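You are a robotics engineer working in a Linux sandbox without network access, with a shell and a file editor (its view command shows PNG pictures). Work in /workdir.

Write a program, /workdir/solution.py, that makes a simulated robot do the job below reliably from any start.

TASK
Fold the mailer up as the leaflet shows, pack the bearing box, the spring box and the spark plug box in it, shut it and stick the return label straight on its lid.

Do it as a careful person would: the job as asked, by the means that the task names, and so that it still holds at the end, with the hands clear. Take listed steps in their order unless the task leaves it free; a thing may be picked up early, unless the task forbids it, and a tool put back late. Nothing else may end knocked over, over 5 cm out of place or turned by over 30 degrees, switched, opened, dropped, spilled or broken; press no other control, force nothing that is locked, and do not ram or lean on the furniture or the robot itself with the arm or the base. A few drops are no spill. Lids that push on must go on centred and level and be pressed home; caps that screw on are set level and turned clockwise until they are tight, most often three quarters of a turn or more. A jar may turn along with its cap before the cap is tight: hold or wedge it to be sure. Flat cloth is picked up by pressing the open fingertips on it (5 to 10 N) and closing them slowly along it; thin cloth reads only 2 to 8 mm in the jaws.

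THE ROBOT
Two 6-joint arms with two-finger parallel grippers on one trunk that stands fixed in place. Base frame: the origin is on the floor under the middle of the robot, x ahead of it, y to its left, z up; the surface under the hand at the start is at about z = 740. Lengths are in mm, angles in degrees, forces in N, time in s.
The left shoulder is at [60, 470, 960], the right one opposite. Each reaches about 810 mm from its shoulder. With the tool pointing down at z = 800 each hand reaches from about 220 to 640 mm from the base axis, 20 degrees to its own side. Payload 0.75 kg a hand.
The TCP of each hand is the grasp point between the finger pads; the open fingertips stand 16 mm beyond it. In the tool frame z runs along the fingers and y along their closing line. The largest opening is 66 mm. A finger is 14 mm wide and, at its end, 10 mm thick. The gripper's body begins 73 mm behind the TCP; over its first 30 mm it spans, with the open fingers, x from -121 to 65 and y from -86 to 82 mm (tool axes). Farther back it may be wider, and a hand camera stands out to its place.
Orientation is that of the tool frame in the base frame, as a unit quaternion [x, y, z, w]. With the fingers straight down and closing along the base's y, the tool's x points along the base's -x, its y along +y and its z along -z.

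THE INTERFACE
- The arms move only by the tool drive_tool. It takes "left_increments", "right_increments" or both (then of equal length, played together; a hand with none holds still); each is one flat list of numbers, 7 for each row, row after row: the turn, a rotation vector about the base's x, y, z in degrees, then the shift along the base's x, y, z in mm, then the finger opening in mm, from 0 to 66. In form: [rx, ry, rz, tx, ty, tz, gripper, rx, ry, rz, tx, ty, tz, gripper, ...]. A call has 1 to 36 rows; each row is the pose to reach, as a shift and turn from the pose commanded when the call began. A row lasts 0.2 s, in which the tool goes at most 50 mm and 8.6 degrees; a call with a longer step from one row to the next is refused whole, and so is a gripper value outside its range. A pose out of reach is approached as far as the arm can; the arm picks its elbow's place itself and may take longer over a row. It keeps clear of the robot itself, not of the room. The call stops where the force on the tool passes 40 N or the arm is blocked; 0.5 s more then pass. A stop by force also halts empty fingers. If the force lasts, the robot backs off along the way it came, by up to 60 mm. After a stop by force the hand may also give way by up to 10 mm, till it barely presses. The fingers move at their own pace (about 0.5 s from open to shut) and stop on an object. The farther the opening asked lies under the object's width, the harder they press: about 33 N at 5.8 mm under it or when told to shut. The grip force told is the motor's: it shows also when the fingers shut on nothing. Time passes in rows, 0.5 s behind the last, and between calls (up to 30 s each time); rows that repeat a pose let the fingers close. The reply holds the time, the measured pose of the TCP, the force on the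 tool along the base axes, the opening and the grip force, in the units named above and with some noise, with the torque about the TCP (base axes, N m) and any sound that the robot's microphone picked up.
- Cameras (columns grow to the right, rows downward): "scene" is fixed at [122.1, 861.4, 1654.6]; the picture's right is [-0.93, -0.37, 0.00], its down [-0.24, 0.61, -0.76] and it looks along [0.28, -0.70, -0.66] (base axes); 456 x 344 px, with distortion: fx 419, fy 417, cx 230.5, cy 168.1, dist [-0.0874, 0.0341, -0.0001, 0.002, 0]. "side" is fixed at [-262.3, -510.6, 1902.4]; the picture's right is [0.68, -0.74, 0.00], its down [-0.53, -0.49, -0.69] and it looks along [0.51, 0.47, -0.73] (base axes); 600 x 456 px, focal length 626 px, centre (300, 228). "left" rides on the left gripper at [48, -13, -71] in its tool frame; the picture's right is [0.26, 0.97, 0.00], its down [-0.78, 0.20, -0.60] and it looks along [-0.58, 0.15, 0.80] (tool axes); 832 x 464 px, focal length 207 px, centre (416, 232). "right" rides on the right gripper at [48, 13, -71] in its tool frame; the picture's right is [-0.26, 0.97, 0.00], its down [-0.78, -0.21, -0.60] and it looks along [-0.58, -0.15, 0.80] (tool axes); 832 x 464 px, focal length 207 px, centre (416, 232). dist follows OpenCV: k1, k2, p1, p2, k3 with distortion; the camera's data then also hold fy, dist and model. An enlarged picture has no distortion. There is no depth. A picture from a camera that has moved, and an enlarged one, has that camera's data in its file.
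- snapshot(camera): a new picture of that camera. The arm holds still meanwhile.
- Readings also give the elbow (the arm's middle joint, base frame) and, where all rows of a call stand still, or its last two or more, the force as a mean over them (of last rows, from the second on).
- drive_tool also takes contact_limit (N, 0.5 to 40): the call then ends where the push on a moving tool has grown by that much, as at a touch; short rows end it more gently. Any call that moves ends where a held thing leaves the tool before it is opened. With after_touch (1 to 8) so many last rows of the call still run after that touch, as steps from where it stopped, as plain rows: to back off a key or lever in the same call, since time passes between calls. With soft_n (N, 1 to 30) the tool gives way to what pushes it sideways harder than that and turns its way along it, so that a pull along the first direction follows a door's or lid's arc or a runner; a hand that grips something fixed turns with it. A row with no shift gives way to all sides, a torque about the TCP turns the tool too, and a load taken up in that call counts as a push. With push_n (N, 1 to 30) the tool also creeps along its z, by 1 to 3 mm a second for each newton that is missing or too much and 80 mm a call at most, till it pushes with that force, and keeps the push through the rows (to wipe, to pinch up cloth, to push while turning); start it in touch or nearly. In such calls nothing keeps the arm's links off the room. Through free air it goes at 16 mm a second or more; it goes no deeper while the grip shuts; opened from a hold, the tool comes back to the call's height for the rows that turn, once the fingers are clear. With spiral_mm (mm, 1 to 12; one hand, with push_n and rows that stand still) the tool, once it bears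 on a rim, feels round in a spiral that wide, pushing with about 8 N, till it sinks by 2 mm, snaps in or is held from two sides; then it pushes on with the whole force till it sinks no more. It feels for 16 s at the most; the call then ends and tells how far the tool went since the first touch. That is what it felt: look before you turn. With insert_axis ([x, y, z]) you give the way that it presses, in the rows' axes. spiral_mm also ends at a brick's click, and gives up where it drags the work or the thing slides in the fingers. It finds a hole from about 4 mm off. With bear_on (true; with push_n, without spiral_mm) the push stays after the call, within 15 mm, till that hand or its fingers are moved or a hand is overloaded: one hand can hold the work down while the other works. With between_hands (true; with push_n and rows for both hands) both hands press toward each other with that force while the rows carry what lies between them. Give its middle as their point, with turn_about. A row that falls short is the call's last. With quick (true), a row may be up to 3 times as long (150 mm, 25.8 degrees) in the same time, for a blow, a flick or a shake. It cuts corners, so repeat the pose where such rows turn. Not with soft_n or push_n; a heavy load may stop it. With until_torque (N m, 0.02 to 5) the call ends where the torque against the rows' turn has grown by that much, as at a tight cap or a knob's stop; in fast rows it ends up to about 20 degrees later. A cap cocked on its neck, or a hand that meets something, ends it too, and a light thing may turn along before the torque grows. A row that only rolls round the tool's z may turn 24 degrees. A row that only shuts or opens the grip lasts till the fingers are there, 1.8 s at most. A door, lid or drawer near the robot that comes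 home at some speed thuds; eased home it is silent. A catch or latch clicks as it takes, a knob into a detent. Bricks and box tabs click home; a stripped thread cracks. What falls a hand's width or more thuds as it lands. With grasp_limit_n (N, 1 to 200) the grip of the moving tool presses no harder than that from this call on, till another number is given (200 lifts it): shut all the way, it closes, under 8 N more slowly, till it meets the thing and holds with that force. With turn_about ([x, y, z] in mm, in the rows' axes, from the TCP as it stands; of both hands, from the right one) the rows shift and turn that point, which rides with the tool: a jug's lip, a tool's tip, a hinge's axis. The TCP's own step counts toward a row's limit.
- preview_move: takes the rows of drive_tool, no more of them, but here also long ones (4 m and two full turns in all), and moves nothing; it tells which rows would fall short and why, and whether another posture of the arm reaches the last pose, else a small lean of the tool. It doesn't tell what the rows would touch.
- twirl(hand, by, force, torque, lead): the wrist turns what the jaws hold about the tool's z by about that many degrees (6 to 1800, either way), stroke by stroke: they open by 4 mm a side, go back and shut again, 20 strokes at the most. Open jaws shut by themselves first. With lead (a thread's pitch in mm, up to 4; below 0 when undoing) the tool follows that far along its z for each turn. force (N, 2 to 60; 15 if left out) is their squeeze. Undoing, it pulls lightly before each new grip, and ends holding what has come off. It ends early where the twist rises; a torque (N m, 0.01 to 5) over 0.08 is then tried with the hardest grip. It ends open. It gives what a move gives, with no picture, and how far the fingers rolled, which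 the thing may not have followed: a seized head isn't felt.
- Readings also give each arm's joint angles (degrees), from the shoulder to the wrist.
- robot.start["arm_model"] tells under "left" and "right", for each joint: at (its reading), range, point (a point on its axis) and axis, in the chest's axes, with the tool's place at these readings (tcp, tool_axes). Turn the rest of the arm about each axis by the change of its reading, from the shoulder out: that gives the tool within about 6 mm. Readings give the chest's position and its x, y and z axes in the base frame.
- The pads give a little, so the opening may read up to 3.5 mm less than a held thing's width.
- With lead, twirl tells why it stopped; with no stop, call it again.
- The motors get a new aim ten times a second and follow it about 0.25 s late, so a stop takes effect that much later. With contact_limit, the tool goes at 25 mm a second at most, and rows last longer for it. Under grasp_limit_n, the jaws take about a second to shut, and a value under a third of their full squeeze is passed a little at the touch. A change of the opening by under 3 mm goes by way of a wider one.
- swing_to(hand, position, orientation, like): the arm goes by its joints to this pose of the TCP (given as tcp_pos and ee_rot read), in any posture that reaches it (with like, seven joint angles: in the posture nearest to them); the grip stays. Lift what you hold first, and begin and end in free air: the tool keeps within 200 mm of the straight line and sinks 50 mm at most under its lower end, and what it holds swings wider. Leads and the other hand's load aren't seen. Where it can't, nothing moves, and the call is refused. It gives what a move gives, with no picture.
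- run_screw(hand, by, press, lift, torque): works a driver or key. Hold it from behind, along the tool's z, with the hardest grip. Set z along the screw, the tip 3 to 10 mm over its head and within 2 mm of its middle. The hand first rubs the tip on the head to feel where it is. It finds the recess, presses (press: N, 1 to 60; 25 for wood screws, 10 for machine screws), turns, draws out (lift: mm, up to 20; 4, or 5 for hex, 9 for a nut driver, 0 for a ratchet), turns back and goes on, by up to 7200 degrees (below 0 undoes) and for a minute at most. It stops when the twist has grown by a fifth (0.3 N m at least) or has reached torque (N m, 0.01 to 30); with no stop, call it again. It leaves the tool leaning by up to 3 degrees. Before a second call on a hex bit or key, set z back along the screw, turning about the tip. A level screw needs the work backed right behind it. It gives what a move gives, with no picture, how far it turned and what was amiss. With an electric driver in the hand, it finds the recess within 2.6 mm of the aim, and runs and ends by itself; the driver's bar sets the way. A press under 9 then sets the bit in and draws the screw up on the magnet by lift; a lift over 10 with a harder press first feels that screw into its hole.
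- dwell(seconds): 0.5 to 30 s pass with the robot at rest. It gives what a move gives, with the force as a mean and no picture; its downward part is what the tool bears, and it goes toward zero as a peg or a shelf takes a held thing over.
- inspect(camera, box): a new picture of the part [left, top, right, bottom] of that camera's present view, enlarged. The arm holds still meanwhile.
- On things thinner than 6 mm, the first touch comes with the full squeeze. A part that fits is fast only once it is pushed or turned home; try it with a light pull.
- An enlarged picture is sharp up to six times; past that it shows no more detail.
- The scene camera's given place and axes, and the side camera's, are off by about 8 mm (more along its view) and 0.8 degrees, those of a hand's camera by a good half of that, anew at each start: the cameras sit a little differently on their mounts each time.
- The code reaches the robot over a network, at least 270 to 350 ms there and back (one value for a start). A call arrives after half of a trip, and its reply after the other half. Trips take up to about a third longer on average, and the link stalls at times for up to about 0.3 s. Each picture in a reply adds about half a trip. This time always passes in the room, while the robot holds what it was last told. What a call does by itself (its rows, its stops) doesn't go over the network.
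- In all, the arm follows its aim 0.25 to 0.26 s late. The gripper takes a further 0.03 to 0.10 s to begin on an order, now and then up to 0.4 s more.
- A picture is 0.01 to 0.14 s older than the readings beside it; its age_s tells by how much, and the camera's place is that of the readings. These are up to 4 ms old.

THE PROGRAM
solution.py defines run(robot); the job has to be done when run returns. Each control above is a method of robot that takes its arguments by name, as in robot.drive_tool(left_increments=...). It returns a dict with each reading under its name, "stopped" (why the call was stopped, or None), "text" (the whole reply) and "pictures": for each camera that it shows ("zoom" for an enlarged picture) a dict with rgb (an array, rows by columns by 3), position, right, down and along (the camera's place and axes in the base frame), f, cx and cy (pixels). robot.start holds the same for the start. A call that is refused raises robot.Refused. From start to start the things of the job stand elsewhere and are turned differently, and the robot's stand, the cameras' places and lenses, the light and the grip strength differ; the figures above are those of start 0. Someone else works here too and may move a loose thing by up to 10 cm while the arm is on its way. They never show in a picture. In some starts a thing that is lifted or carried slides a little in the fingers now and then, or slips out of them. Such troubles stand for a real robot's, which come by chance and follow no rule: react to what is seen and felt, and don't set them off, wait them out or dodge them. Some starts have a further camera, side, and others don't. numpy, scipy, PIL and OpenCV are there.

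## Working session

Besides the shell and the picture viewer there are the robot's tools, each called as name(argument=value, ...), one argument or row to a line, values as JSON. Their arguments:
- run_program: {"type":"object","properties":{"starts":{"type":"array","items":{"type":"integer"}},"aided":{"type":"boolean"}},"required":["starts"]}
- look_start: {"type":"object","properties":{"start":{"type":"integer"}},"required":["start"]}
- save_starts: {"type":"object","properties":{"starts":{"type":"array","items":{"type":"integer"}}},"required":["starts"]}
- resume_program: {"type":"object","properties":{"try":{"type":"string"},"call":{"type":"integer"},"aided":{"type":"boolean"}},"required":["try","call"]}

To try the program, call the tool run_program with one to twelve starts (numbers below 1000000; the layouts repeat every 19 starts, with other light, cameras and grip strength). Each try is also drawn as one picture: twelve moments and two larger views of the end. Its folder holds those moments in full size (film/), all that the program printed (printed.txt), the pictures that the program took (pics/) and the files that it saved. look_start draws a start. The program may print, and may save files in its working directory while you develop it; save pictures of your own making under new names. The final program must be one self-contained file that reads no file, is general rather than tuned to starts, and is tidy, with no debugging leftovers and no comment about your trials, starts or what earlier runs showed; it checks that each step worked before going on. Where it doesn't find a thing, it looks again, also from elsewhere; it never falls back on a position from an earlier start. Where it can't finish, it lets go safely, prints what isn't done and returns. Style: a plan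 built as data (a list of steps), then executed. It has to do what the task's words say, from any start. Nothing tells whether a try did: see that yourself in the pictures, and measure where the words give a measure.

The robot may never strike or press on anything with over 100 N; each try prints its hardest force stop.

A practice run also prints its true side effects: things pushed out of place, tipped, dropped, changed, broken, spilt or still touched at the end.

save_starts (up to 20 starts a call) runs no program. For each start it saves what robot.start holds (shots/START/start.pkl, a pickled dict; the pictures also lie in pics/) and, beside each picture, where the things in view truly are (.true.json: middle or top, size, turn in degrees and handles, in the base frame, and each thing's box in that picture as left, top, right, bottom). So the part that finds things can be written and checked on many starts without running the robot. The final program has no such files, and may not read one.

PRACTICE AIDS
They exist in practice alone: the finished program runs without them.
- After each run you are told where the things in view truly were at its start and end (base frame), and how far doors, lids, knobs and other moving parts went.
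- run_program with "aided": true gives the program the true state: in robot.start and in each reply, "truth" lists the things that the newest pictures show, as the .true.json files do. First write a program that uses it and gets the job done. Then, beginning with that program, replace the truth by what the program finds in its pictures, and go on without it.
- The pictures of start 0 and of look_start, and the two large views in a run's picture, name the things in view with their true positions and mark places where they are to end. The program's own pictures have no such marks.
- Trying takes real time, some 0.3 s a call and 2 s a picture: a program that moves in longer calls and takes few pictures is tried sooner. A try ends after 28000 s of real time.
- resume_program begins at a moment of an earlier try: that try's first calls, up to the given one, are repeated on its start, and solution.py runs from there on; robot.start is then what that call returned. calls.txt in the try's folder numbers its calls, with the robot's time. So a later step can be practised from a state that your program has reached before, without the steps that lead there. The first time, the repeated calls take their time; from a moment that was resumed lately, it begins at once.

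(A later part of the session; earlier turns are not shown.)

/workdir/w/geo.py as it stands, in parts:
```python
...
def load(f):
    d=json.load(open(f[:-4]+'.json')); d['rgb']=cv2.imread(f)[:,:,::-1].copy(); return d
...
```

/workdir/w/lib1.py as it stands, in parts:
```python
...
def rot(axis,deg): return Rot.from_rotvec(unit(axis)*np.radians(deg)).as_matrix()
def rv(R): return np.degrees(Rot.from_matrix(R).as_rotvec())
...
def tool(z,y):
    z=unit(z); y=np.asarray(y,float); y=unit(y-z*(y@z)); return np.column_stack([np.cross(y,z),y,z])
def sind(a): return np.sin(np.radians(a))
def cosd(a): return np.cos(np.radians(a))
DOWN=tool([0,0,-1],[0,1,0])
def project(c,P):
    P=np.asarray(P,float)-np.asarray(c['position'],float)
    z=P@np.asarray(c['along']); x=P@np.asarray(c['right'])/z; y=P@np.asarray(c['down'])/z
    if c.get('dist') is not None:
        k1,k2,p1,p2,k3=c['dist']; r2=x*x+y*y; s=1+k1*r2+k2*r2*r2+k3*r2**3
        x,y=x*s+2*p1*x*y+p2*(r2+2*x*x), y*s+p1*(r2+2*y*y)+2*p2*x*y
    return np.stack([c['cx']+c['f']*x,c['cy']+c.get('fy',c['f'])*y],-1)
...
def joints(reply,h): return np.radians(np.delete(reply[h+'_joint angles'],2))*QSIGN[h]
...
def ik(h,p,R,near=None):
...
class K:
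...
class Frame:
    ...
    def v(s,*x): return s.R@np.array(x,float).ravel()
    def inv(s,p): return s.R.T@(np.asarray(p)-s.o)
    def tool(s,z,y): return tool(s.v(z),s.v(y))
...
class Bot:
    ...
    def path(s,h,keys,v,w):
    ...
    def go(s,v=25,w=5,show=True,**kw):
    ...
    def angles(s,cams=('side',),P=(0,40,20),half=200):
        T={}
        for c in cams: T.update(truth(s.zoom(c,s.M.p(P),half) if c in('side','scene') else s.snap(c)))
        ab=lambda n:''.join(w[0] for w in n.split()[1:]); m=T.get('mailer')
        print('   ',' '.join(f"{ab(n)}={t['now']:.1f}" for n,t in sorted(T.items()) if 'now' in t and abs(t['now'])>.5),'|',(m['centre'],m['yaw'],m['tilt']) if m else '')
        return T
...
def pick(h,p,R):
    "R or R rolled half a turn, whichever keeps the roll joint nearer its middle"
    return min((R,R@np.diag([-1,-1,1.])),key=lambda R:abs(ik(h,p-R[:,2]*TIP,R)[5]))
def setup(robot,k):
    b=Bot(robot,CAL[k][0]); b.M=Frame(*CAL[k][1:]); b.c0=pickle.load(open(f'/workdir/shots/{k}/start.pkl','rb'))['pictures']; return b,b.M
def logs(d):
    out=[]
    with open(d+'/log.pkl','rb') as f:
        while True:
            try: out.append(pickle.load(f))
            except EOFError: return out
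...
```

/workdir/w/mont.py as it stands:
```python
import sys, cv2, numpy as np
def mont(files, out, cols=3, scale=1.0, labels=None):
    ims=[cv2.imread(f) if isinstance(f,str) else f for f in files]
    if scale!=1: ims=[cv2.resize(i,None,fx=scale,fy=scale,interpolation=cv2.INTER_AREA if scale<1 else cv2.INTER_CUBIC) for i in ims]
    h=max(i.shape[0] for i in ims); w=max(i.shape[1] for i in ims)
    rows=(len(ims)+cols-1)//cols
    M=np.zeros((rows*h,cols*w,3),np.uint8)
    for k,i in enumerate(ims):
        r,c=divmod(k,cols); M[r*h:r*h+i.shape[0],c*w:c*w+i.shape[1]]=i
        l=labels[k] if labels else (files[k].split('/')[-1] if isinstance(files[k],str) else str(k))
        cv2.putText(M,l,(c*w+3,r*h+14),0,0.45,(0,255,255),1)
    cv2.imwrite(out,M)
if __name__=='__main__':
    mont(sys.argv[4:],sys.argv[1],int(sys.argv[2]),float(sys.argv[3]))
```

View /workdir/w/a.png

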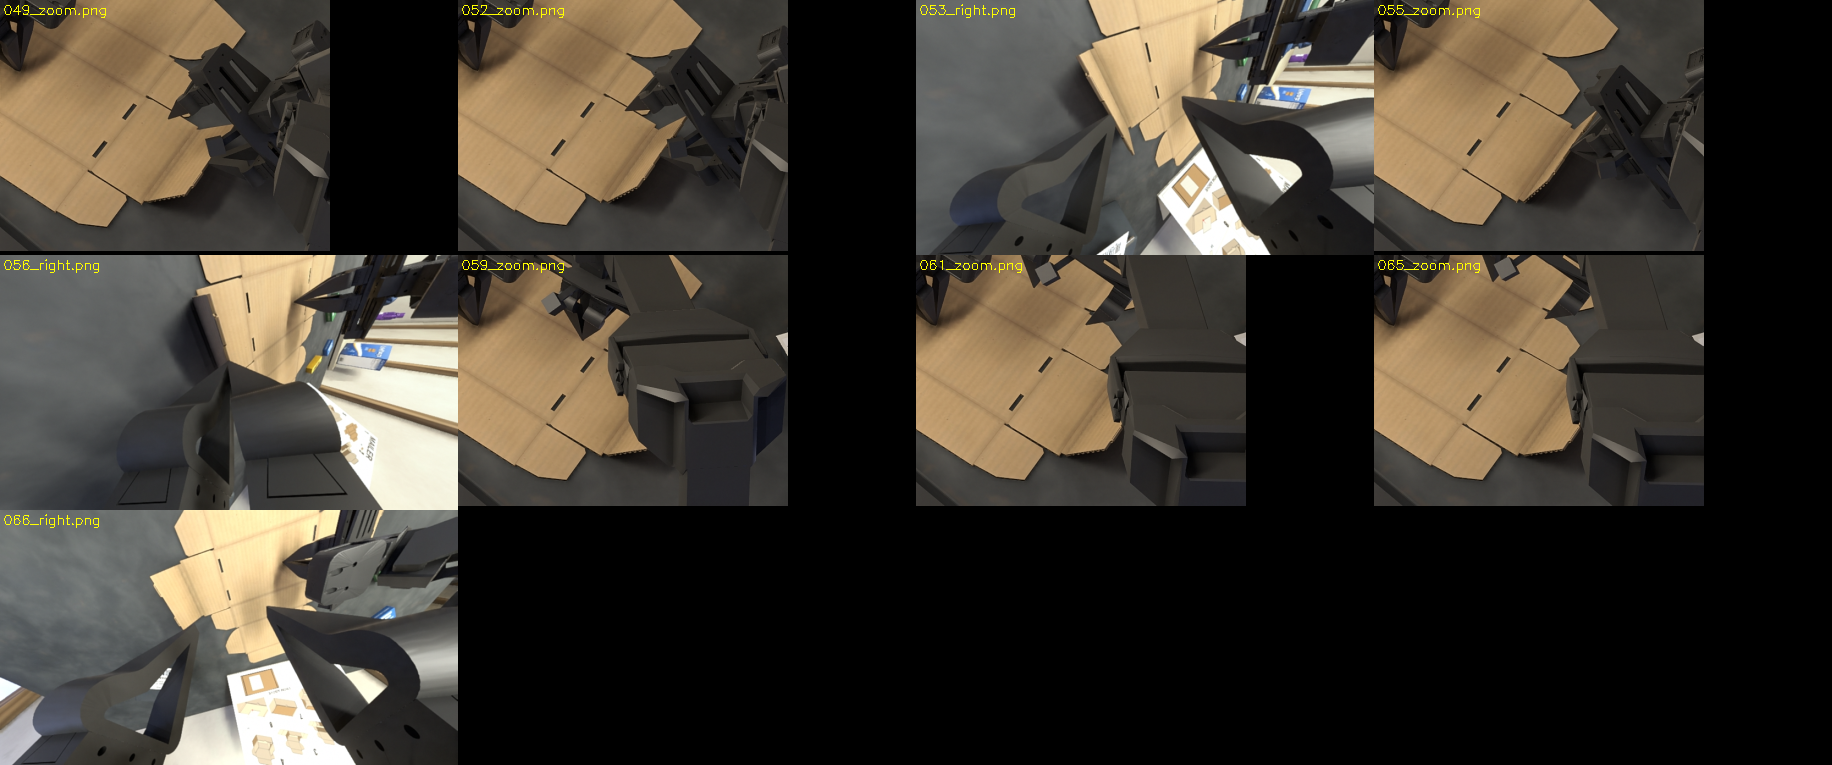

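```bash
cd /workdir
cat w/geo.py; cat > w/t.py <<'E'
import sys; sys.path.insert(0,'/workdir/w')
from lib1 import *
from mont import mont
def rect(c,z,x0=0,x1=900,y0=-650,y1=650,s=3):
    X,Y=np.meshgrid(np.arange(x1,x0,-s),np.arange(y1,y0,-s),indexing='ij')
    uv=project(c,np.stack([X,Y,0*X+z],-1)).astype(np.float32)
    im=cv2.remap(c['rgb'][:,:,::-1],uv[...,0]-.5,uv[...,1]-.5,cv2.INTER_LINEAR)
    im=(255*(im/255.)**.7).astype(np.uint8)
    for x in range(x0,x1,100): cv2.line(im,(0,(x1-x)//s),(8 if x%500 else 20,(x1-x)//s),(0,255,0),1)
    for x in range(100,x1,100):
        for y in range(-600,y1,100): cv2.circle(im,((y1-y)//s,(x1-x)//s),1,(0,0,255) if y else (0,255,255),-1)
    return im
ims=[]
for k in range(19):
    P=pickle.load(open(f'shots/{k}/start.pkl','rb'))['pictures']
    ims.append(rect(P['scene'],740))
mont(ims,'w/a.png',4,1)
E
python3 w/t.py
```

```text
import json,cv2,numpy as np
def load(f):
    d=json.load(open(f[:-4]+'.json')); d['rgb']=cv2.imread(f)[:,:,::-1].copy(); return d
def project(c,P):
    P=np.asarray(P,float)-np.asarray(c['position'],float)
    z=P@np.asarray(c['along']); x=P@np.asarray(c['right'])/z; y=P@np.asarray(c['down'])/z
    if c.get('dist') is not None:
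        k1,k2,p1,p2,k3=c['dist']; r2=x*x+y*y; s=1+k1*r2+k2*r2*r2+k3*r2**3
        x,y=x*s+2*p1*x*y+p2*(r2+2*x*x), y*s+p1*(r2+2*y*y)+2*p2*x*y
    return np.stack([c['cx']+c['f']*x,c['cy']+c.get('fy',c['f'])*y],-1)
def rectify(c,centre,yaw,xr,yr,s):
    a=np.radians(yaw); ex=np.array([np.cos(a),np.sin(a),0]); ey=np.array([-np.sin(a),np.cos(a),0])
    X,Y=np.meshgrid(np.arange(xr[0],xr[1],1/s),np.arange(yr[1],yr[0],-1/s))
    uv=project(c,np.asarray(centre)+X[...,None]*ex+Y[...,None]*ey).astype(np.float32)
    return cv2.remap(c['rgb'],uv[...,0],uv[...,1],cv2.INTER_CUBIC)
```

View /workdir/w/a.png

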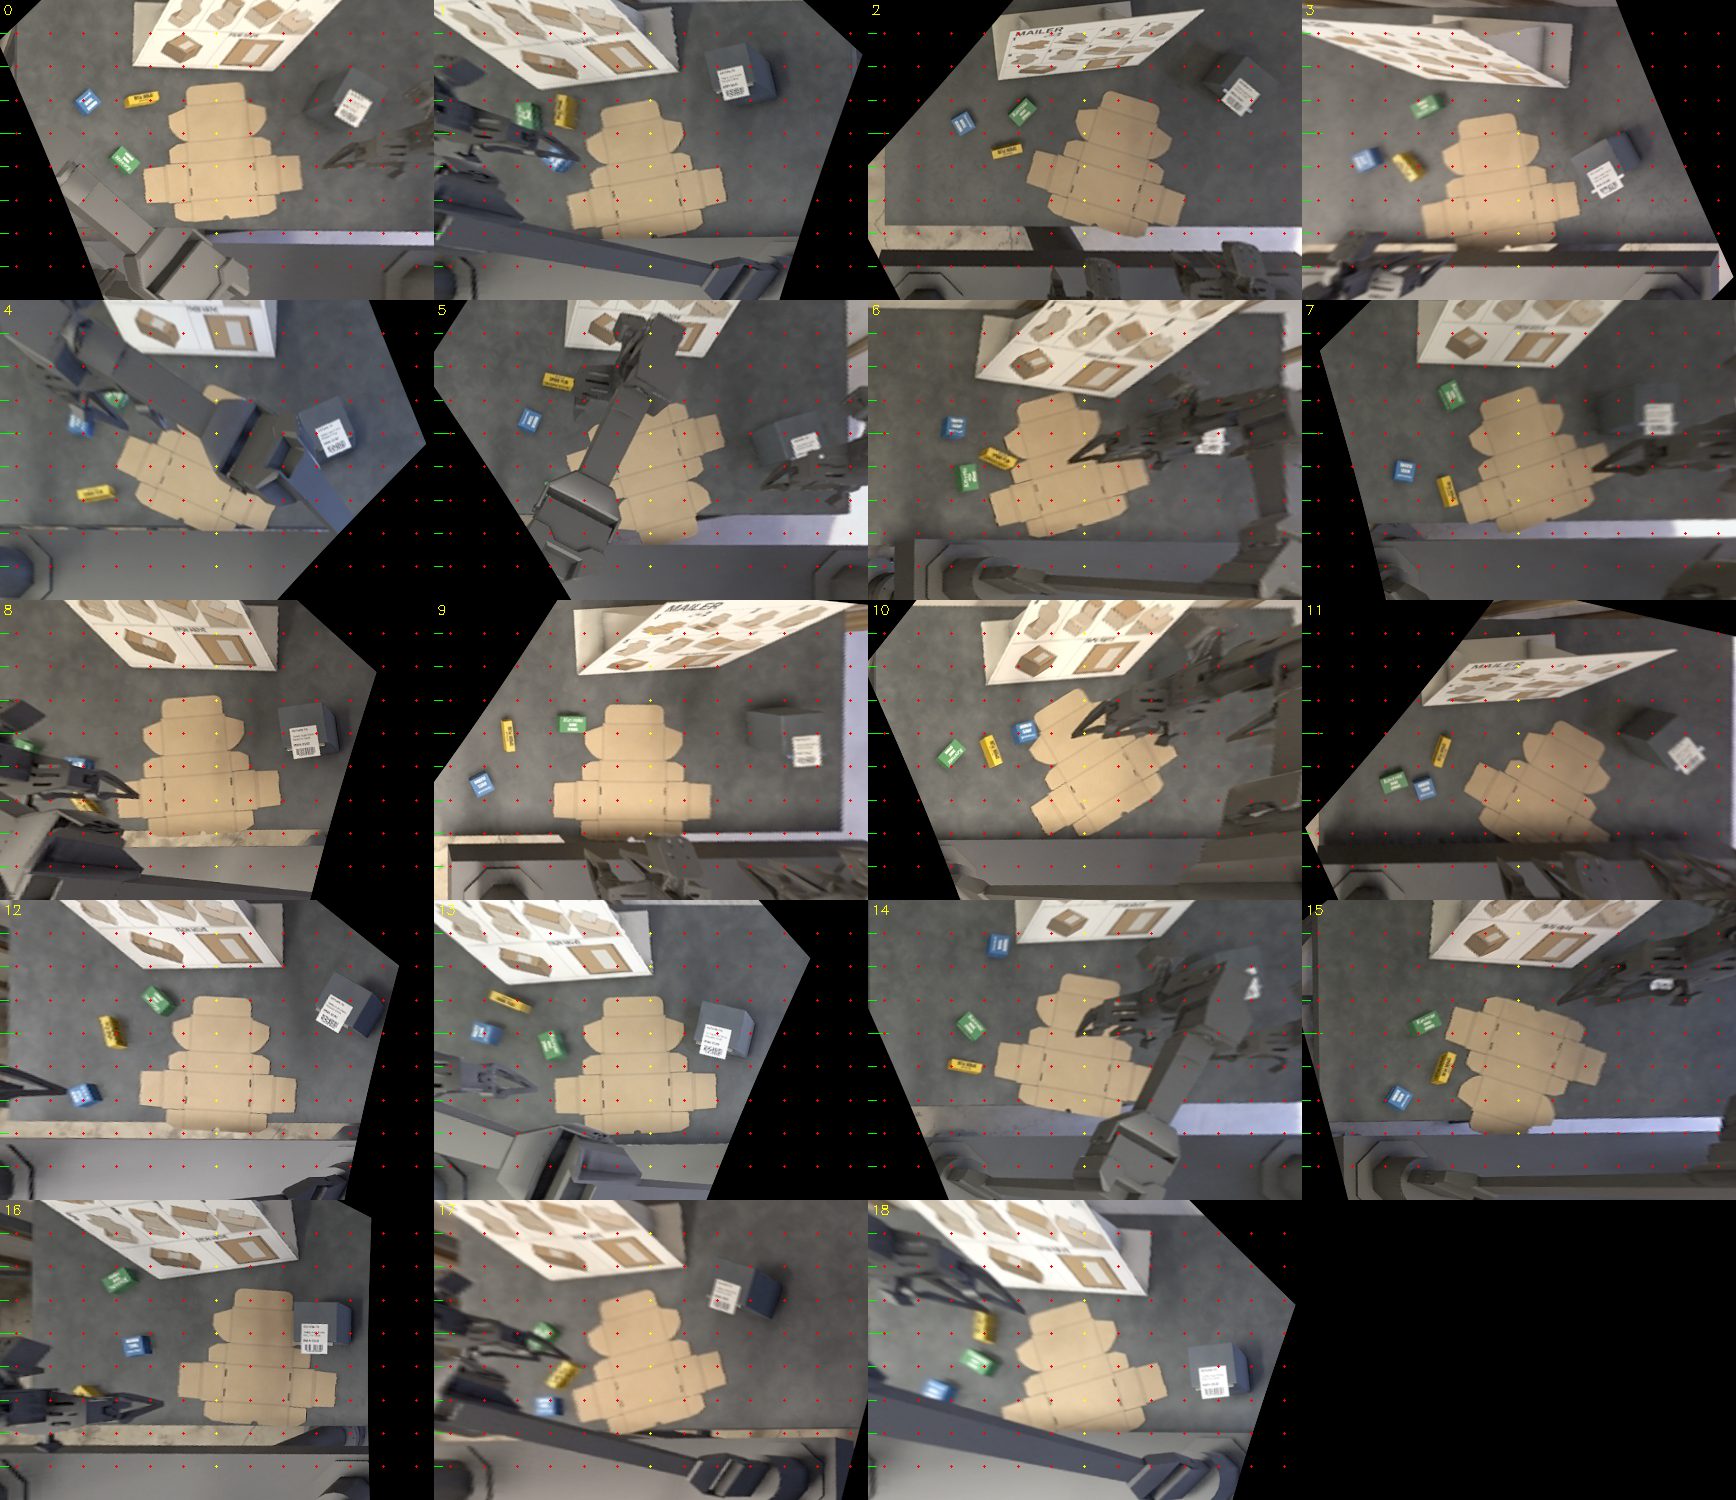

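```bash
cd /workdir && cat > w/t.py <<'E'
import sys; sys.path.insert(0,'/workdir/w')
from lib1 import *
from mont import mont
ims=[]
for k in (2,9,11,3,12,7):
    P=pickle.load(open(f'shots/{k}/start.pkl','rb'))['pictures']
    for c in ('scene','side'):
        im=(255*(P[c]['rgb'][:,:,::-1]/255.)**.6).astype(np.uint8).copy()
        for x,z,col in ((160,833,(0,255,0)),(160,780,(0,0,255))):
            uv=project(P[c],[(x,y,z) for y in range(-600,601,50)])
            for p in uv: cv2.circle(im,(int(p[0]),int(p[1])),1,col,-1)
        ims.append(cv2.resize(im,(456,344)))
mont(ims,'w/a.png',4,1)
E
python3 w/t.py
cat > w/exp.py <<'E'
def run(robot):
    b,M=setup(robot,0); b.M=Frame((0,0),0,0)
    def pv(h,p,R):
        p0,R0=b.cmd[h]; r=robot.preview_move(**{h+'_increments':[*rv(R@R0.T),*(np.array(p)-R[:,2]*16-p0),0.]}); print(h,p,r['text'][:330].replace('\n',' '))
    b.go(right=[K([300,-200,950],DOWN,0,joint=True)])
    for p in ([100,-100,900],[100,-100,860],[100,-100,830],[170,-100,780],[200,-100,745],[230,-100,745],[260,-100,745]): pv('right',p,DOWN)
    b.go(left=[K([300,60,900],DOWN,0,joint=True)],right=[K([300,-250,900],DOWN,0)])
    for y in (-150,-130,-110,-90): pv('right',[300,y,900],DOWN)
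E
cat w/lib1.py w/exp.py > solution.py
```

```text
(no output)
```

View /workdir/w/a.png

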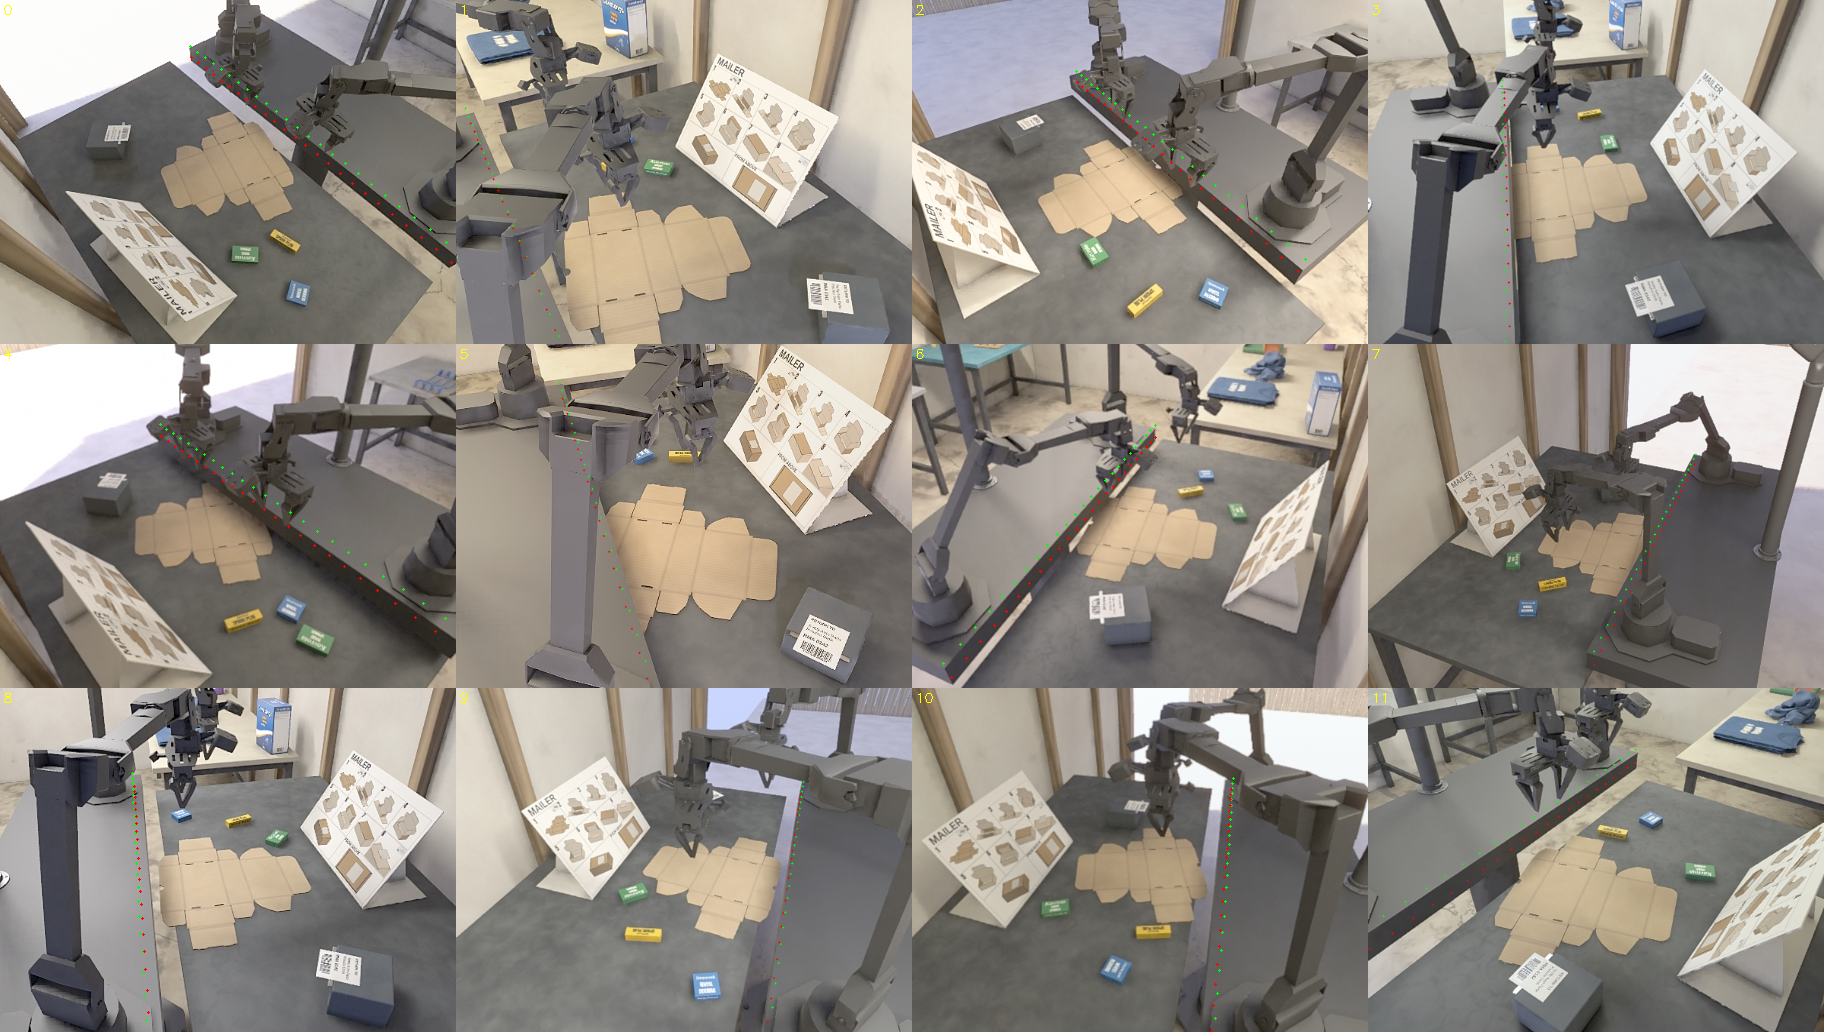

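run_program(
  starts=[0],
  aided=true,
)

```text
start 0: the program ran to its end; ended at 24 s after 16 calls; force stops 0; side effects: none; picture: runs/017_start0/film.png
truly, at the start (base frame, mm): mailer middle [374.0, -22.0, 741.0], turned -84.0 degrees; bearing box middle [595.0, 392.0, 749.0], turned -48.0 degrees; mailer inside top [378.0, -21.0, 743.0], turned -84.0 degrees; spring box middle [424.0, 280.0, 749.0], turned 48.0 degrees; spark plug box middle [605.0, 232.0, 751.0], turned 101.0 degrees; return label middle [554.0, -312.0, 815.0], turned -120.0 degrees; mailer front wall middle [287.0, -30.0, 741.0], turned to 0.0 degrees (shut 90.0, open 0.0); mailer right outer wall middle [388.0, -156.0, 741.0], turned to -0.0 degrees (shut 90.0, open 0.0); mailer right front ear middle [300.0, -155.0, 741.0], turned to -0.0 degrees (shut 90.0, open 0.0); mailer right wall top middle [391.0, -191.0, 741.0], turned to 0.0 degrees (shut 90.0, open 0.0); mailer back wall middle [462.0, -13.0, 741.0], turned to -0.0 degrees (shut 90.0, open 0.0); mailer right back ear middle [473.0, -138.0, 741.0], turned to 0.0 degrees (shut 90.0, open 0.0); mailer right inner wall middle [394.0, -225.0, 741.0], turned to 0.0 degrees (shut 90.0, open 0.0); mailer left front ear middle [276.0, 94.0, 741.0], turned to -0.0 degrees (shut 90.0, open 0.0); mailer left outer wall middle [361.0, 113.0, 741.0], turned to -0.0 degrees (shut 90.0, open 0.0); mailer left back ear middle [448.0, 111.0, 741.0], turned to 0.0 degrees (shut 90.0, open 0.0)
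truly, at the end (base frame, mm): mailer middle [374.0, -22.0, 741.0], turned -84.0 degrees; bearing box middle [595.0, 392.0, 749.0], turned -48.0 degrees; mailer inside top [378.0, -21.0, 743.0], turned -84.0 degrees; spring box middle [424.0, 280.0, 749.0], turned 48.0 degrees; spark plug box middle [605.0, 232.0, 751.0], turned 101.0 degrees; return label middle [554.0, -312.0, 815.0], turned -120.0 degrees; mailer left front ear middle [276.0, 94.0, 741.0], turned to -0.0 degrees (shut 90.0, open 0.0); mailer left outer wall middle [361.0, 113.0, 741.0], turned to -0.0 degrees (shut 90.0, open 0.0); mailer front wall middle [287.0, -30.0, 741.0], turned to 0.0 degrees (shut 90.0, open 0.0); mailer right inner wall middle [394.0, -225.0, 741.0], turned to 0.0 degrees (shut 90.0, open 0.0); mailer right front ear middle [300.0, -155.0, 741.0], turned to -0.0 degrees (shut 90.0, open 0.0); mailer left wall top middle [357.0, 147.0, 741.0], turned to 0.0 degrees (shut 90.0, open 0.0); mailer right wall top middle [391.0, -191.0, 741.0], turned to 0.0 degrees (shut 90.0, open 0.0); mailer right outer wall middle [388.0, -156.0, 741.0], turned to -0.0 degrees (shut 90.0, open 0.0); mailer left inner wall middle [354.0, 181.0, 741.0], turned to 0.0 degrees (shut 90.0, open 0.0); mailer left back ear middle [448.0, 111.0, 741.0], turned to 0.0 degrees (shut 90.0, open 0.0)
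truly, parts that move: mailer front wall turns from 90 (shut) to 0 (open) degrees: 0 at the start, 0 to 0 on the way, 0 at the end; mailer right outer wall turns from 90 (shut) to 0 (open) degrees: -0 at the start, -0 to -0 on the way, -0 at the end; mailer right front ear turns from 90 (shut) to 0 (open) degrees: -0 at the start, -0 to -0 on the way, -0 at the end; mailer right wall top turns from 90 (shut) to 0 (open) degrees: 0 at the start, 0 to 0 on the way, 0 at the end; mailer back wall turns from 90 (shut) to 0 (open) degrees: -0 at the start, -0 to -0 on the way, -0 at the end; mailer right back ear turns from 90 (shut) to 0 (open) degrees: 0 at the start, 0 to 0 on the way, 0 at the end; mailer right inner wall turns from 90 (shut) to 0 (open) degrees: 0 at the start, 0 to 0 on the way, 0 at the end; mailer left front ear turns from 90 (shut) to 0 (open) degrees: -0 at the start, -0 to -0 on the way, -0 at the end
t7 r p[ 301.  -199.   949.5] e[ 1.   1.  -0.5] F[-3.6 -6.   2.6] g0.1
right [100, -100, 900] every row is in reach
right [100, -100, 860] every row is in reach
right [100, -100, 830] right hand would fall short: row 1 (row 1: the arm would meet the robot's body; short by 16.0 mm and 0.0 degrees; no clear posture reaches the last pose from here)
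right [170, -100, 780] right hand would fall short: row 1 (row 1: the arm would meet the robot's body; short by 29.0 mm and 0.0 degrees; no clear posture reaches the last pose from here)
right [200, -100, 745] right hand would fall short: row 1 (row 1: the arm would meet the robot's body; short by 9.0 mm and 0.0 degrees; no clear posture reaches the last pose from here; it does with the tool turned by [0.0, 15.0, 0.0] degrees about the base axes)
right [230, -100, 745] right hand would fall short: row 1 (row 1: the arm would meet the robot's body; short by 8.0 mm and 0.0 degrees; no clear posture reaches the last pose from here; it does with the tool turned by [-11.0, 11.0, 0.0] degrees about the base axes)
right [260, -100, 745] every row is in reach
t22 l p[301.3  59.7 899.3] e[ 1.3 -0.3 -0.7] F[-4.6  7.9  3.1] g0.2
t22 r p[ 301.1 -250.1  900.7] e[ 1.1 -0.1  0.7] F[ 3.3  2.7 -3.2] g0.1
right [300, -150, 900] every row is in reach
right [300, -130, 900] every row is in reach
right [300, -110, 900] every row is in reach
right [300, -90, 900] every row is in reach
```

```bash
cd /workdir
cat >> w/lib1.py <<'E'
def KO(p,R,o,g=None,**k): return K(np.asarray(p)-R@np.array(o,float),R,g,**k)
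def hold(b,h,P,lean,f=20,y=(0,1,0)):
    M=b.M; p=M.p(*P,3); R=pick(h,p,M.tool(-np.array([*lean,1.]),y))
    b.go(**{h:[K(p+Z*60,R,0,joint=True),K(p+Z*6,R,0),K(p,R,0,n=2),K(p,R,0,f=-Z*f,n=3)]})
E
cat > w/exp.py <<'E'
def run(robot):
    b,M=setup(robot,0)
    hold(b,'left',(-35,35),(-.45,.1))
    b.go(left=[K(M.p(-35,60,3),f=-Z*20+M.v(0,11,0),n=8),K(M.p(-35,60,3),f=-Z*22,n=2)])
    T=b.angles(); p=b.pose('left')[0]; print(M.inv(p)); M.o=M.p(0,25,0)
    H=np.array([30.,-56.5,0]); u=np.array([0,-1.,0]); r=63
    def pose(kind,rr,a,t,z0,**k):
        z=-u*sind(t)-Z*cosd(t); P=M.p(H+u*rr*cosd(a)+Z*(rr*sind(a)+z0))
        if kind=='in': R=pick('right',M.p(H),M.tool(-Z,u)); s=np.sign(R[:,1]@M.v(u)); return KO(P,M.tool(z,u*s),(0,s*30,0),60,**k)
        if kind=='out': R=pick('right',M.p(H),M.tool(-Z,u)); s=np.sign(R[:,1]@M.v(u)); return KO(P,M.tool(z,u*s),(0,-s*9,0),0,**k)
        R=M.tool(z,np.cross(z,-u)); return KO(P,R,(6.5,0,0),20,**k)
    first=None
    for kind,t,t1,od in [('in',6,6,6),('in',6,20,6),('in',0,0,6),('in',-8,-8,6),('out',0,0,6),('out',-10,-10,6),('out',-20,-20,6),('x',0,0,6),('x',5,20,6),('x',-10,-10,6),('x',-20,-20,6)]:
        z0=max(0,sind(t))*10-.5; print('==',kind,t,t1,od)
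        k=pose(kind,r+10,0,t,40,joint=first!=kind); first=kind
        b.go(right=[k,pose(kind,r+10,0,t,6),pose(kind,r+10,0,t,z0,n=3),pose(kind,r-od,0,t,z0,n=6)])
        b.go(right=[pose(kind,r-od,a,t+(t1-t)*a/24,z0,n=3) for a in (3,7,12,18,24)]); b.angles()
        b.go(right=[pose(kind,r+10,30,t,z0,n=2)],show=False)
E
cat w/lib1.py w/exp.py > solution.py
```

```text
(no output)
```

run_program(
  starts=[0],
  aided=true,
)

```text
start 0: the program ran to its end; ended at 132 s after 51 calls; force stops 0; side effects: return box is still touched; picture: runs/018_start0/film.png
truly, at the start (base frame, mm): mailer middle [374.0, -22.0, 741.0], turned -84.0 degrees; bearing box middle [595.0, 392.0, 749.0], turned -48.0 degrees; mailer inside top [378.0, -21.0, 743.0], turned -84.0 degrees; spring box middle [424.0, 280.0, 749.0], turned 48.0 degrees; spark plug box middle [605.0, 232.0, 751.0], turned 101.0 degrees; return label middle [554.0, -312.0, 815.0], turned -120.0 degrees; mailer front wall middle [287.0, -30.0, 741.0], turned to 0.0 degrees (shut 90.0, open 0.0); mailer right outer wall middle [388.0, -156.0, 741.0], turned to -0.0 degrees (shut 90.0, open 0.0); mailer right front ear middle [300.0, -155.0, 741.0], turned to -0.0 degrees (shut 90.0, open 0.0); mailer right wall top middle [391.0, -191.0, 741.0], turned to 0.0 degrees (shut 90.0, open 0.0); mailer back wall middle [462.0, -13.0, 741.0], turned to -0.0 degrees (shut 90.0, open 0.0); mailer right back ear middle [473.0, -138.0, 741.0], turned to 0.0 degrees (shut 90.0, open 0.0); mailer right inner wall middle [394.0, -225.0, 741.0], turned to 0.0 degrees (shut 90.0, open 0.0); mailer left front ear middle [276.0, 94.0, 741.0], turned to -0.0 degrees (shut 90.0, open 0.0);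 mailer left outer wall middle [361.0, 113.0, 741.0], turned to -0.0 degrees (shut 90.0, open 0.0); mailer left back ear middle [448.0, 111.0, 741.0], turned to 0.0 degrees (shut 90.0, open 0.0)
truly, at the end (base frame, mm): mailer middle [400.0, -19.0, 741.0], turned -86.0 degrees; bearing box middle [595.0, 392.0, 749.0], turned -48.0 degrees; mailer inside top [404.0, -19.0, 743.0], turned -86.0 degrees; spring box middle [424.0, 280.0, 749.0], turned 48.0 degrees; spark plug box middle [605.0, 232.0, 751.0], turned 101.0 degrees; return label middle [554.0, -312.0, 815.0], turned -120.0 degrees; mailer back wall middle [488.0, -12.0, 742.0], turned to 0.0 degrees (shut 90.0, open 0.0); mailer front wall middle [312.0, -26.0, 742.0], turned to 0.9 degrees (shut 90.0, open 0.0); mailer left back ear middle [476.0, 112.0, 742.0], turned to 0.1 degrees (shut 90.0, open 0.0); mailer left outer wall middle [389.0, 115.0, 742.0], turned to 0.2 degrees (shut 90.0, open 0.0); mailer right front ear middle [323.0, -150.0, 742.0], turned to -0.0 degrees (shut 90.0, open 0.0); mailer left wall top middle [387.0, 150.0, 742.0], turned to -0.0 degrees (shut 90.0, open 0.0); mailer lid middle [574.0, -6.0, 742.0], turned to -0.0 degrees (shut 90.0, open 0.0); mailer left front ear middle [304.0, 99.0, 742.0], turned to 0.0 degrees (shut 90.0, open 0.0); mailer left lid wing middle [565.0, 109.0, 742.0], turned to 0.2 degrees (shut 90.0, open 0.0); mailer right outer wall middle [410.0, -154.0, 742.0], turned to 0.0 degrees (shut 90.0, open 0.0)
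truly, parts that move: mailer front wall turns from 90 (shut) to 0 (open) degrees: 0 at the start, 0 to 12.6 on the way, 0.9 at the end; mailer right outer wall turns from 90 (shut) to 0 (open) degrees: -0 at the start, -0 to 0.1 on the way, 0 at the end; mailer right front ear turns from 90 (shut) to 0 (open) degrees: -0 at the start, -0 to -0 on the way, -0 at the end; mailer right wall top turns from 90 (shut) to 0 (open) degrees: 0 at the start, 0 to 0 on the way, 0 at the end; mailer back wall turns from 90 (shut) to 0 (open) degrees: -0 at the start, -0 to 0.8 on the way, 0 at the end; mailer right back ear turns from 90 (shut) to 0 (open) degrees: 0 at the start, 0 to 0 on the way, 0 at the end; mailer right inner wall turns from 90 (shut) to 0 (open) degrees: 0 at the start, 0 to 0 on the way, 0 at the end; mailer left front ear turns from 90 (shut) to 0 (open) degrees: -0 at the start, -0 to -0 on the way, 0 at the end
t15 l p[-33.4  34.    4.6] e[ 1.6 -1.   1.6] F[  3.4   3.3 -22.9] g0.1
t18 l p[-34.9  60.7   4.4] e[0.1 0.7 1.4] F[ -8.5  -5.9 -18.1] g0.1
     | ([398.0, -19.0, 741.0], -86.0, 0)
[-34.9  60.7   4.4]
== in 6 6 6
t28 r p[ 29.4 -91.2   3.6] e[-0.6 -7.6 -0.1] F[-7.3 10.3 -7.1] g60.7
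t32 r p[ 30.  -79.1  26.8] e[ 0.  -0.3 -0. ] F[-2.4  1.6 -1.5] g60.1
     | ([398.0, -19.0, 741.0], -86.0, 0)
== in 6 20 6
t37 r p[ 29.1 -91.2   3.4] e[-0.9 -7.5 -0.3] F[-0.5  6.  -2.2] g61.0
t41 r p[ 28.  -79.   35.1] e[-2.   1.4  1.2] F[ 8.3 -7.1  4.4] g60.0
     | ([398.0, -19.0, 741.0], -86.0, 0)
== in 0 0 6
t46 r p[ 26.  -90.    2.9] e[-4.  -6.5  3.4] F[ 0.9  4.2 -4.3] g59.3
t50 r p[ 28.9 -79.1  23.6] e[-1.1 -0.6  0.9] F[ 1.4 -0.1 -0.2] g60.1
     | ([398.0, -19.0, 741.0], -86.0, 0)
== in -8 -8 6
t55 r p[ 27.3 -94.8   6.7] e[ -2.7 -11.   11.4] F[-17.7  21.3 -25.9] g56.9
t59 r p[ 30.7 -78.5  18.5] e[0.7 0.3 0. ] F[-3.   2.2 -2.1] g59.8
     | ([399.0, -19.0, 741.0], -86.0, 0)
== out 0 0 6
t67 r p[  29.1 -129.6   -0. ] e[-0.9 -7.1  0.5] F[-1.6  7.3 -3.8] g0.0
t70 r p[  30.  -127.1   15.7] e[ 0.  -9.5 -7. ] F[-2.2  8.4  3.8] g0.0
    bw=0.8 fw=12.6 | ([399.0, -19.0, 742.0], -86.0, 1)
== out -10 -10 6
t76 r p[  30.4 -129.3    1.1] e[ 0.4 -6.9  0.1] F[-3.5  6.7 -3.7] g0.0
t80 r p[  30.5 -126.8   17. ] e[ 0.5 -9.3 -7.3] F[10.  -0.5 13.2] g0.0
    bw=0.8 fw=12.6 | ([400.0, -19.0, 742.0], -86.0, 1)
== out -20 -20 6
t85 r p[  30.9 -128.9    2.7] e[ 0.9 -6.9  0.1] F[-5.   7.2 -4.1] g0.0
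t89 r p[  29.7 -117.2   27.6] e[-0.3 -0.2  1.8] F[ 3.1 -1.2 -0.2] g0.0
     | ([400.0, -19.0, 741.0], -86.0, 0)
== x 0 0 6
t98 r p[  30.  -127.1   -0. ] e[ 0.  -7.1  0.5] F[-7.1  9.6 -7.4] g20.1
t102 r p[  30.7 -115.3   22.9] e[ 0.7 -0.3  0.3] F[ 3.8 -2.8  2.4] g20.1
     | ([400.0, -19.0, 741.0], -86.0, 0)
== x 5 20 6
t107 r p[  27.7 -127.     0.5] e[-2.3 -7.   0.7] F[6.8 2.5 1.9] g20.1
t111 r p[  26.7 -105.7   33.6] e[-3.3  8.9 12.3] F[  0.1  -6.  -10.8] g20.1
    fw=1.2 | ([400.0, -19.0, 741.0], -86.0, 0)
== x -10 -10 6
t117 r p[  29.6 -127.6    1. ] e[-0.4 -7.7  0.4] F[-9.9 11.5 -9. ] g19.9
t121 r p[  30.1 -114.8   24.5] e[0.1 0.2 0.7] F[ 5.4 -3.7  2.9] g19.8
     | ([400.0, -19.0, 741.0], -86.0, 0)
== x -20 -20 6
t126 r p[  29.8 -127.4    2.1] e[-0.2 -7.8  0.4] F[3.2 2.4 1.6] g19.7
t130 r p[  30.4 -114.8   25.1] e[ 0.4 -0.1  0.2] F[ 0.2 -0.1  0. ] g20.1
    fw=0.9 | ([400.0, -19.0, 741.0], -86.0, 0)
```

```bash
cd /workdir && cat > w/t.py <<'E'
import sys; sys.path.insert(0,'/workdir/w')
from lib1 import *
M=Frame((395,-18.5),-84)
for l in logs('runs/018_start0'):
    r=l['r']
    if l['kw']!='pic' and 60<r['time']<104:
        cmd=l['state'][0]['right']; q=ik('right',np.array(r['right_tcp_pos']),Rot.from_quat(r['right_ee_rot']).as_matrix(),joints(r,'right')); qc=ik('right',*cmd,q)
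        print(round(r['time']),'F',M.R.T@r['right_force'],'Fl',M.R.T@r['left_force'],'cmd-meas',M.R.T@(cmd[0]-r['right_tcp_pos']),np.round(np.degrees(qc-q),2).tolist())
E
python3 w/t.py; ls runs/018_start0/pics/*.png | head -20; python3 w/mont.py w/a.png 2 1 $(ls runs/018_start0/pics/*zoom.png | sed -n '6p;7p')
```

```text
61 F [-5.7  6.2 -2.5] Fl [-3.7  0.2 25.2] cmd-meas [-6.   1.  22.4] [0.28, -2.58, -0.06, 0.2, 0.64, 0.14]
67 F [ 10.2 -13.    7.7] Fl [-1.6  0.5 22.9] cmd-meas [-2.  11.4  4.5] [-0.95, -0.1, -0.91, -0.27, -0.38, -0.59]
70 F [-1.3 -6.2 -6.5] Fl [-2.1  1.5 26.2] cmd-meas [-8.2 17.5 31.6] [-1.02, -3.24, -1.17, -0.55, 0.24, -0.09]
72 F [-6.6  3.8 -4.2] Fl [-2.3  1.8 25.5] cmd-meas [-5.7  1.8 19.3] [0.19, -2.35, -0.07, 0.01, 0.32, 0.19]
76 F [ 11.8 -13.1   7.1] Fl [-0.1  2.5 24. ] cmd-meas [-3.  11.   5.2] [-0.71, -0.21, -0.99, -0.35, -0.45, -0.54]
80 F [ 1.8 -6.1 -7.3] Fl [-2.2 -0.3 27.1] cmd-meas [-8.1 17.5 32.7] [-0.92, -3.63, -0.74, -0.37, -0.37, -0.18]
82 F [-6.4  5.1 -3.9] Fl [-1.1  2.7 25.3] cmd-meas [-5.5  1.3 20.2] [0.22, -2.63, 0.29, 0.17, 0.0, 0.23]
85 F [  9.9 -11.3   4.1] Fl [ 0.2  2.  24.2] cmd-meas [-3.1 10.8  5.4] [-0.64, -0.28, -1.04, -0.24, -0.44, -0.47]
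89 F [ 1.1 -1.1 -4.3] Fl [-2.1  0.9 26. ] cmd-meas [-7.2  8.9 24.2] [-0.29, -2.59, -0.66, 0.16, 0.12, -0.08]
91 F [-7.   5.5 -2.8] Fl [-1.6  2.2 25.6] cmd-meas [-5.4  1.7 20.9] [0.09, -2.64, 0.26, 0.45, 0.12, 0.06]
98 F [ 10.9 -12.8   7.2] Fl [-0.6  2.8 24.6] cmd-meas [-2.7 11.2  4.4] [-0.77, -0.01, -1.08, -0.56, -0.28, -0.02]
102 F [ 1.4 -0.8 -5.1] Fl [-2.1  1.  25.2] cmd-meas [-8.8  8.2 24.1] [-0.15, -2.59, -0.61, -0.19, -0.08, -0.09]
104 F [-6.3  4.6 -3.3] Fl [-0.7  1.5 26.6] cmd-meas [-4.6  1.2 18.5] [0.16, -2.33, 0.1, 0.1, 0.34, 0.09]
runs/018_start0/pics/000_left.png
runs/018_start0/pics/000_right.png
runs/018_start0/pics/000_scene.png
runs/018_start0/pics/000_side.png
runs/018_start0/pics/008_zoom.png
runs/018_start0/pics/014_zoom.png
runs/018_start0/pics/019_zoom.png
runs/018_start0/pics/024_zoom.png
runs/018_start0/pics/030_zoom.png
runs/018_start0/pics/035_zoom.png
runs/018_start0/pics/041_zoom.png
runs/018_start0/pics/046_zoom.png
runs/018_start0/pics/052_zoom.png
runs/018_start0/pics/058_zoom.png
runs/018_start0/pics/063_zoom.png
runs/018_start0/pics/068_zoom.png
```

View /workdir/w/a.png

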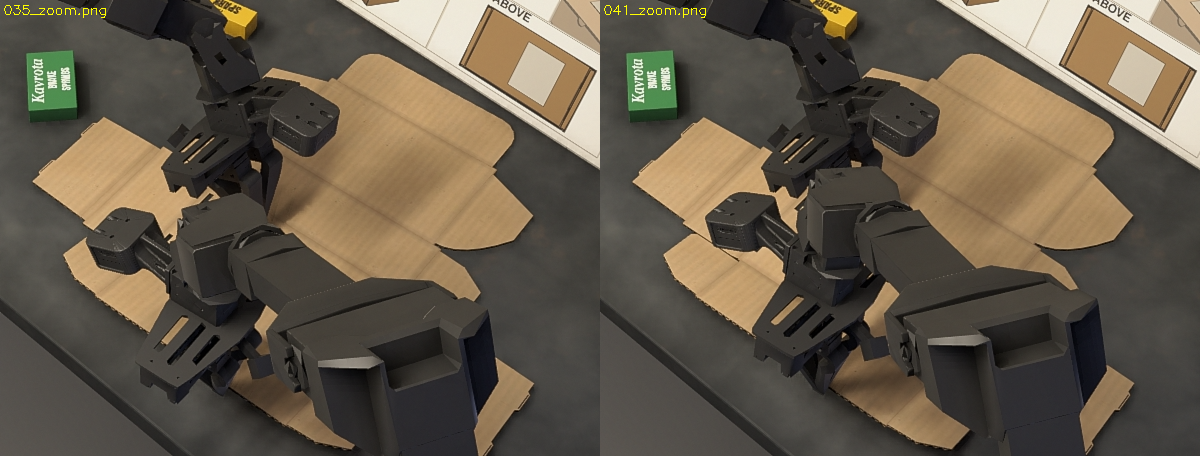

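```bash
cd /workdir
cat > w/exp.py <<'E'
import re
def run(robot):
    b,M=setup(robot,0); b.M=Frame((0,0),0,0); h='right'; out=[]
    def pv(poses,g):
        p0,R0=b.cmd[h]; t=robot.preview_move(right_increments=[float(x) for p,R in poses for x in (*rv(R@R0.T),*(np.array(p)-R[:,2]*16-p0),g)])['text']
        return t
    for g in (0,60):
        b.go(right=[K([200,-50,1000],tool([0,0,-1],[-1,0,0]),g,joint=True)]); b.go(right=[K(n=3)])
        for tilt in (0,15,30,45,60,75,90):
            for roll in range(-165,166,30) if tilt else (0,):
                R0=tool([0,sind(tilt),-cosd(tilt)],[-1,0,0]); R=R0@rot([0,0,1],roll)
                t=pv([([60,100 if tilt>20 else 0,1050],R0),([60,100 if tilt>20 else 0,1050],R),([60,100 if tilt>20 else 0,1000],R),([60,100 if tilt>20 else 0,800],R)],g); out.append(('hull',g,tilt,roll,R,t))
        for roll in (0,45,90,135,175,-90):
            R=tool([0,0,-1],[-1,0,0])@rot([0,0,1],roll)
            for d in (0,5,10,20,30,40,50,60,70,80,90,100):
                t=pv([([340,-200,1000],R),([340,-200,833-d],R),([140,-200,833-d],R)],g); out.append(('side',g,d,roll,R,t))
    pickle.dump(out,open('probe.pkl','wb'))
E
cat w/lib1.py w/exp.py > solution.py
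```

```text
(no output)
```

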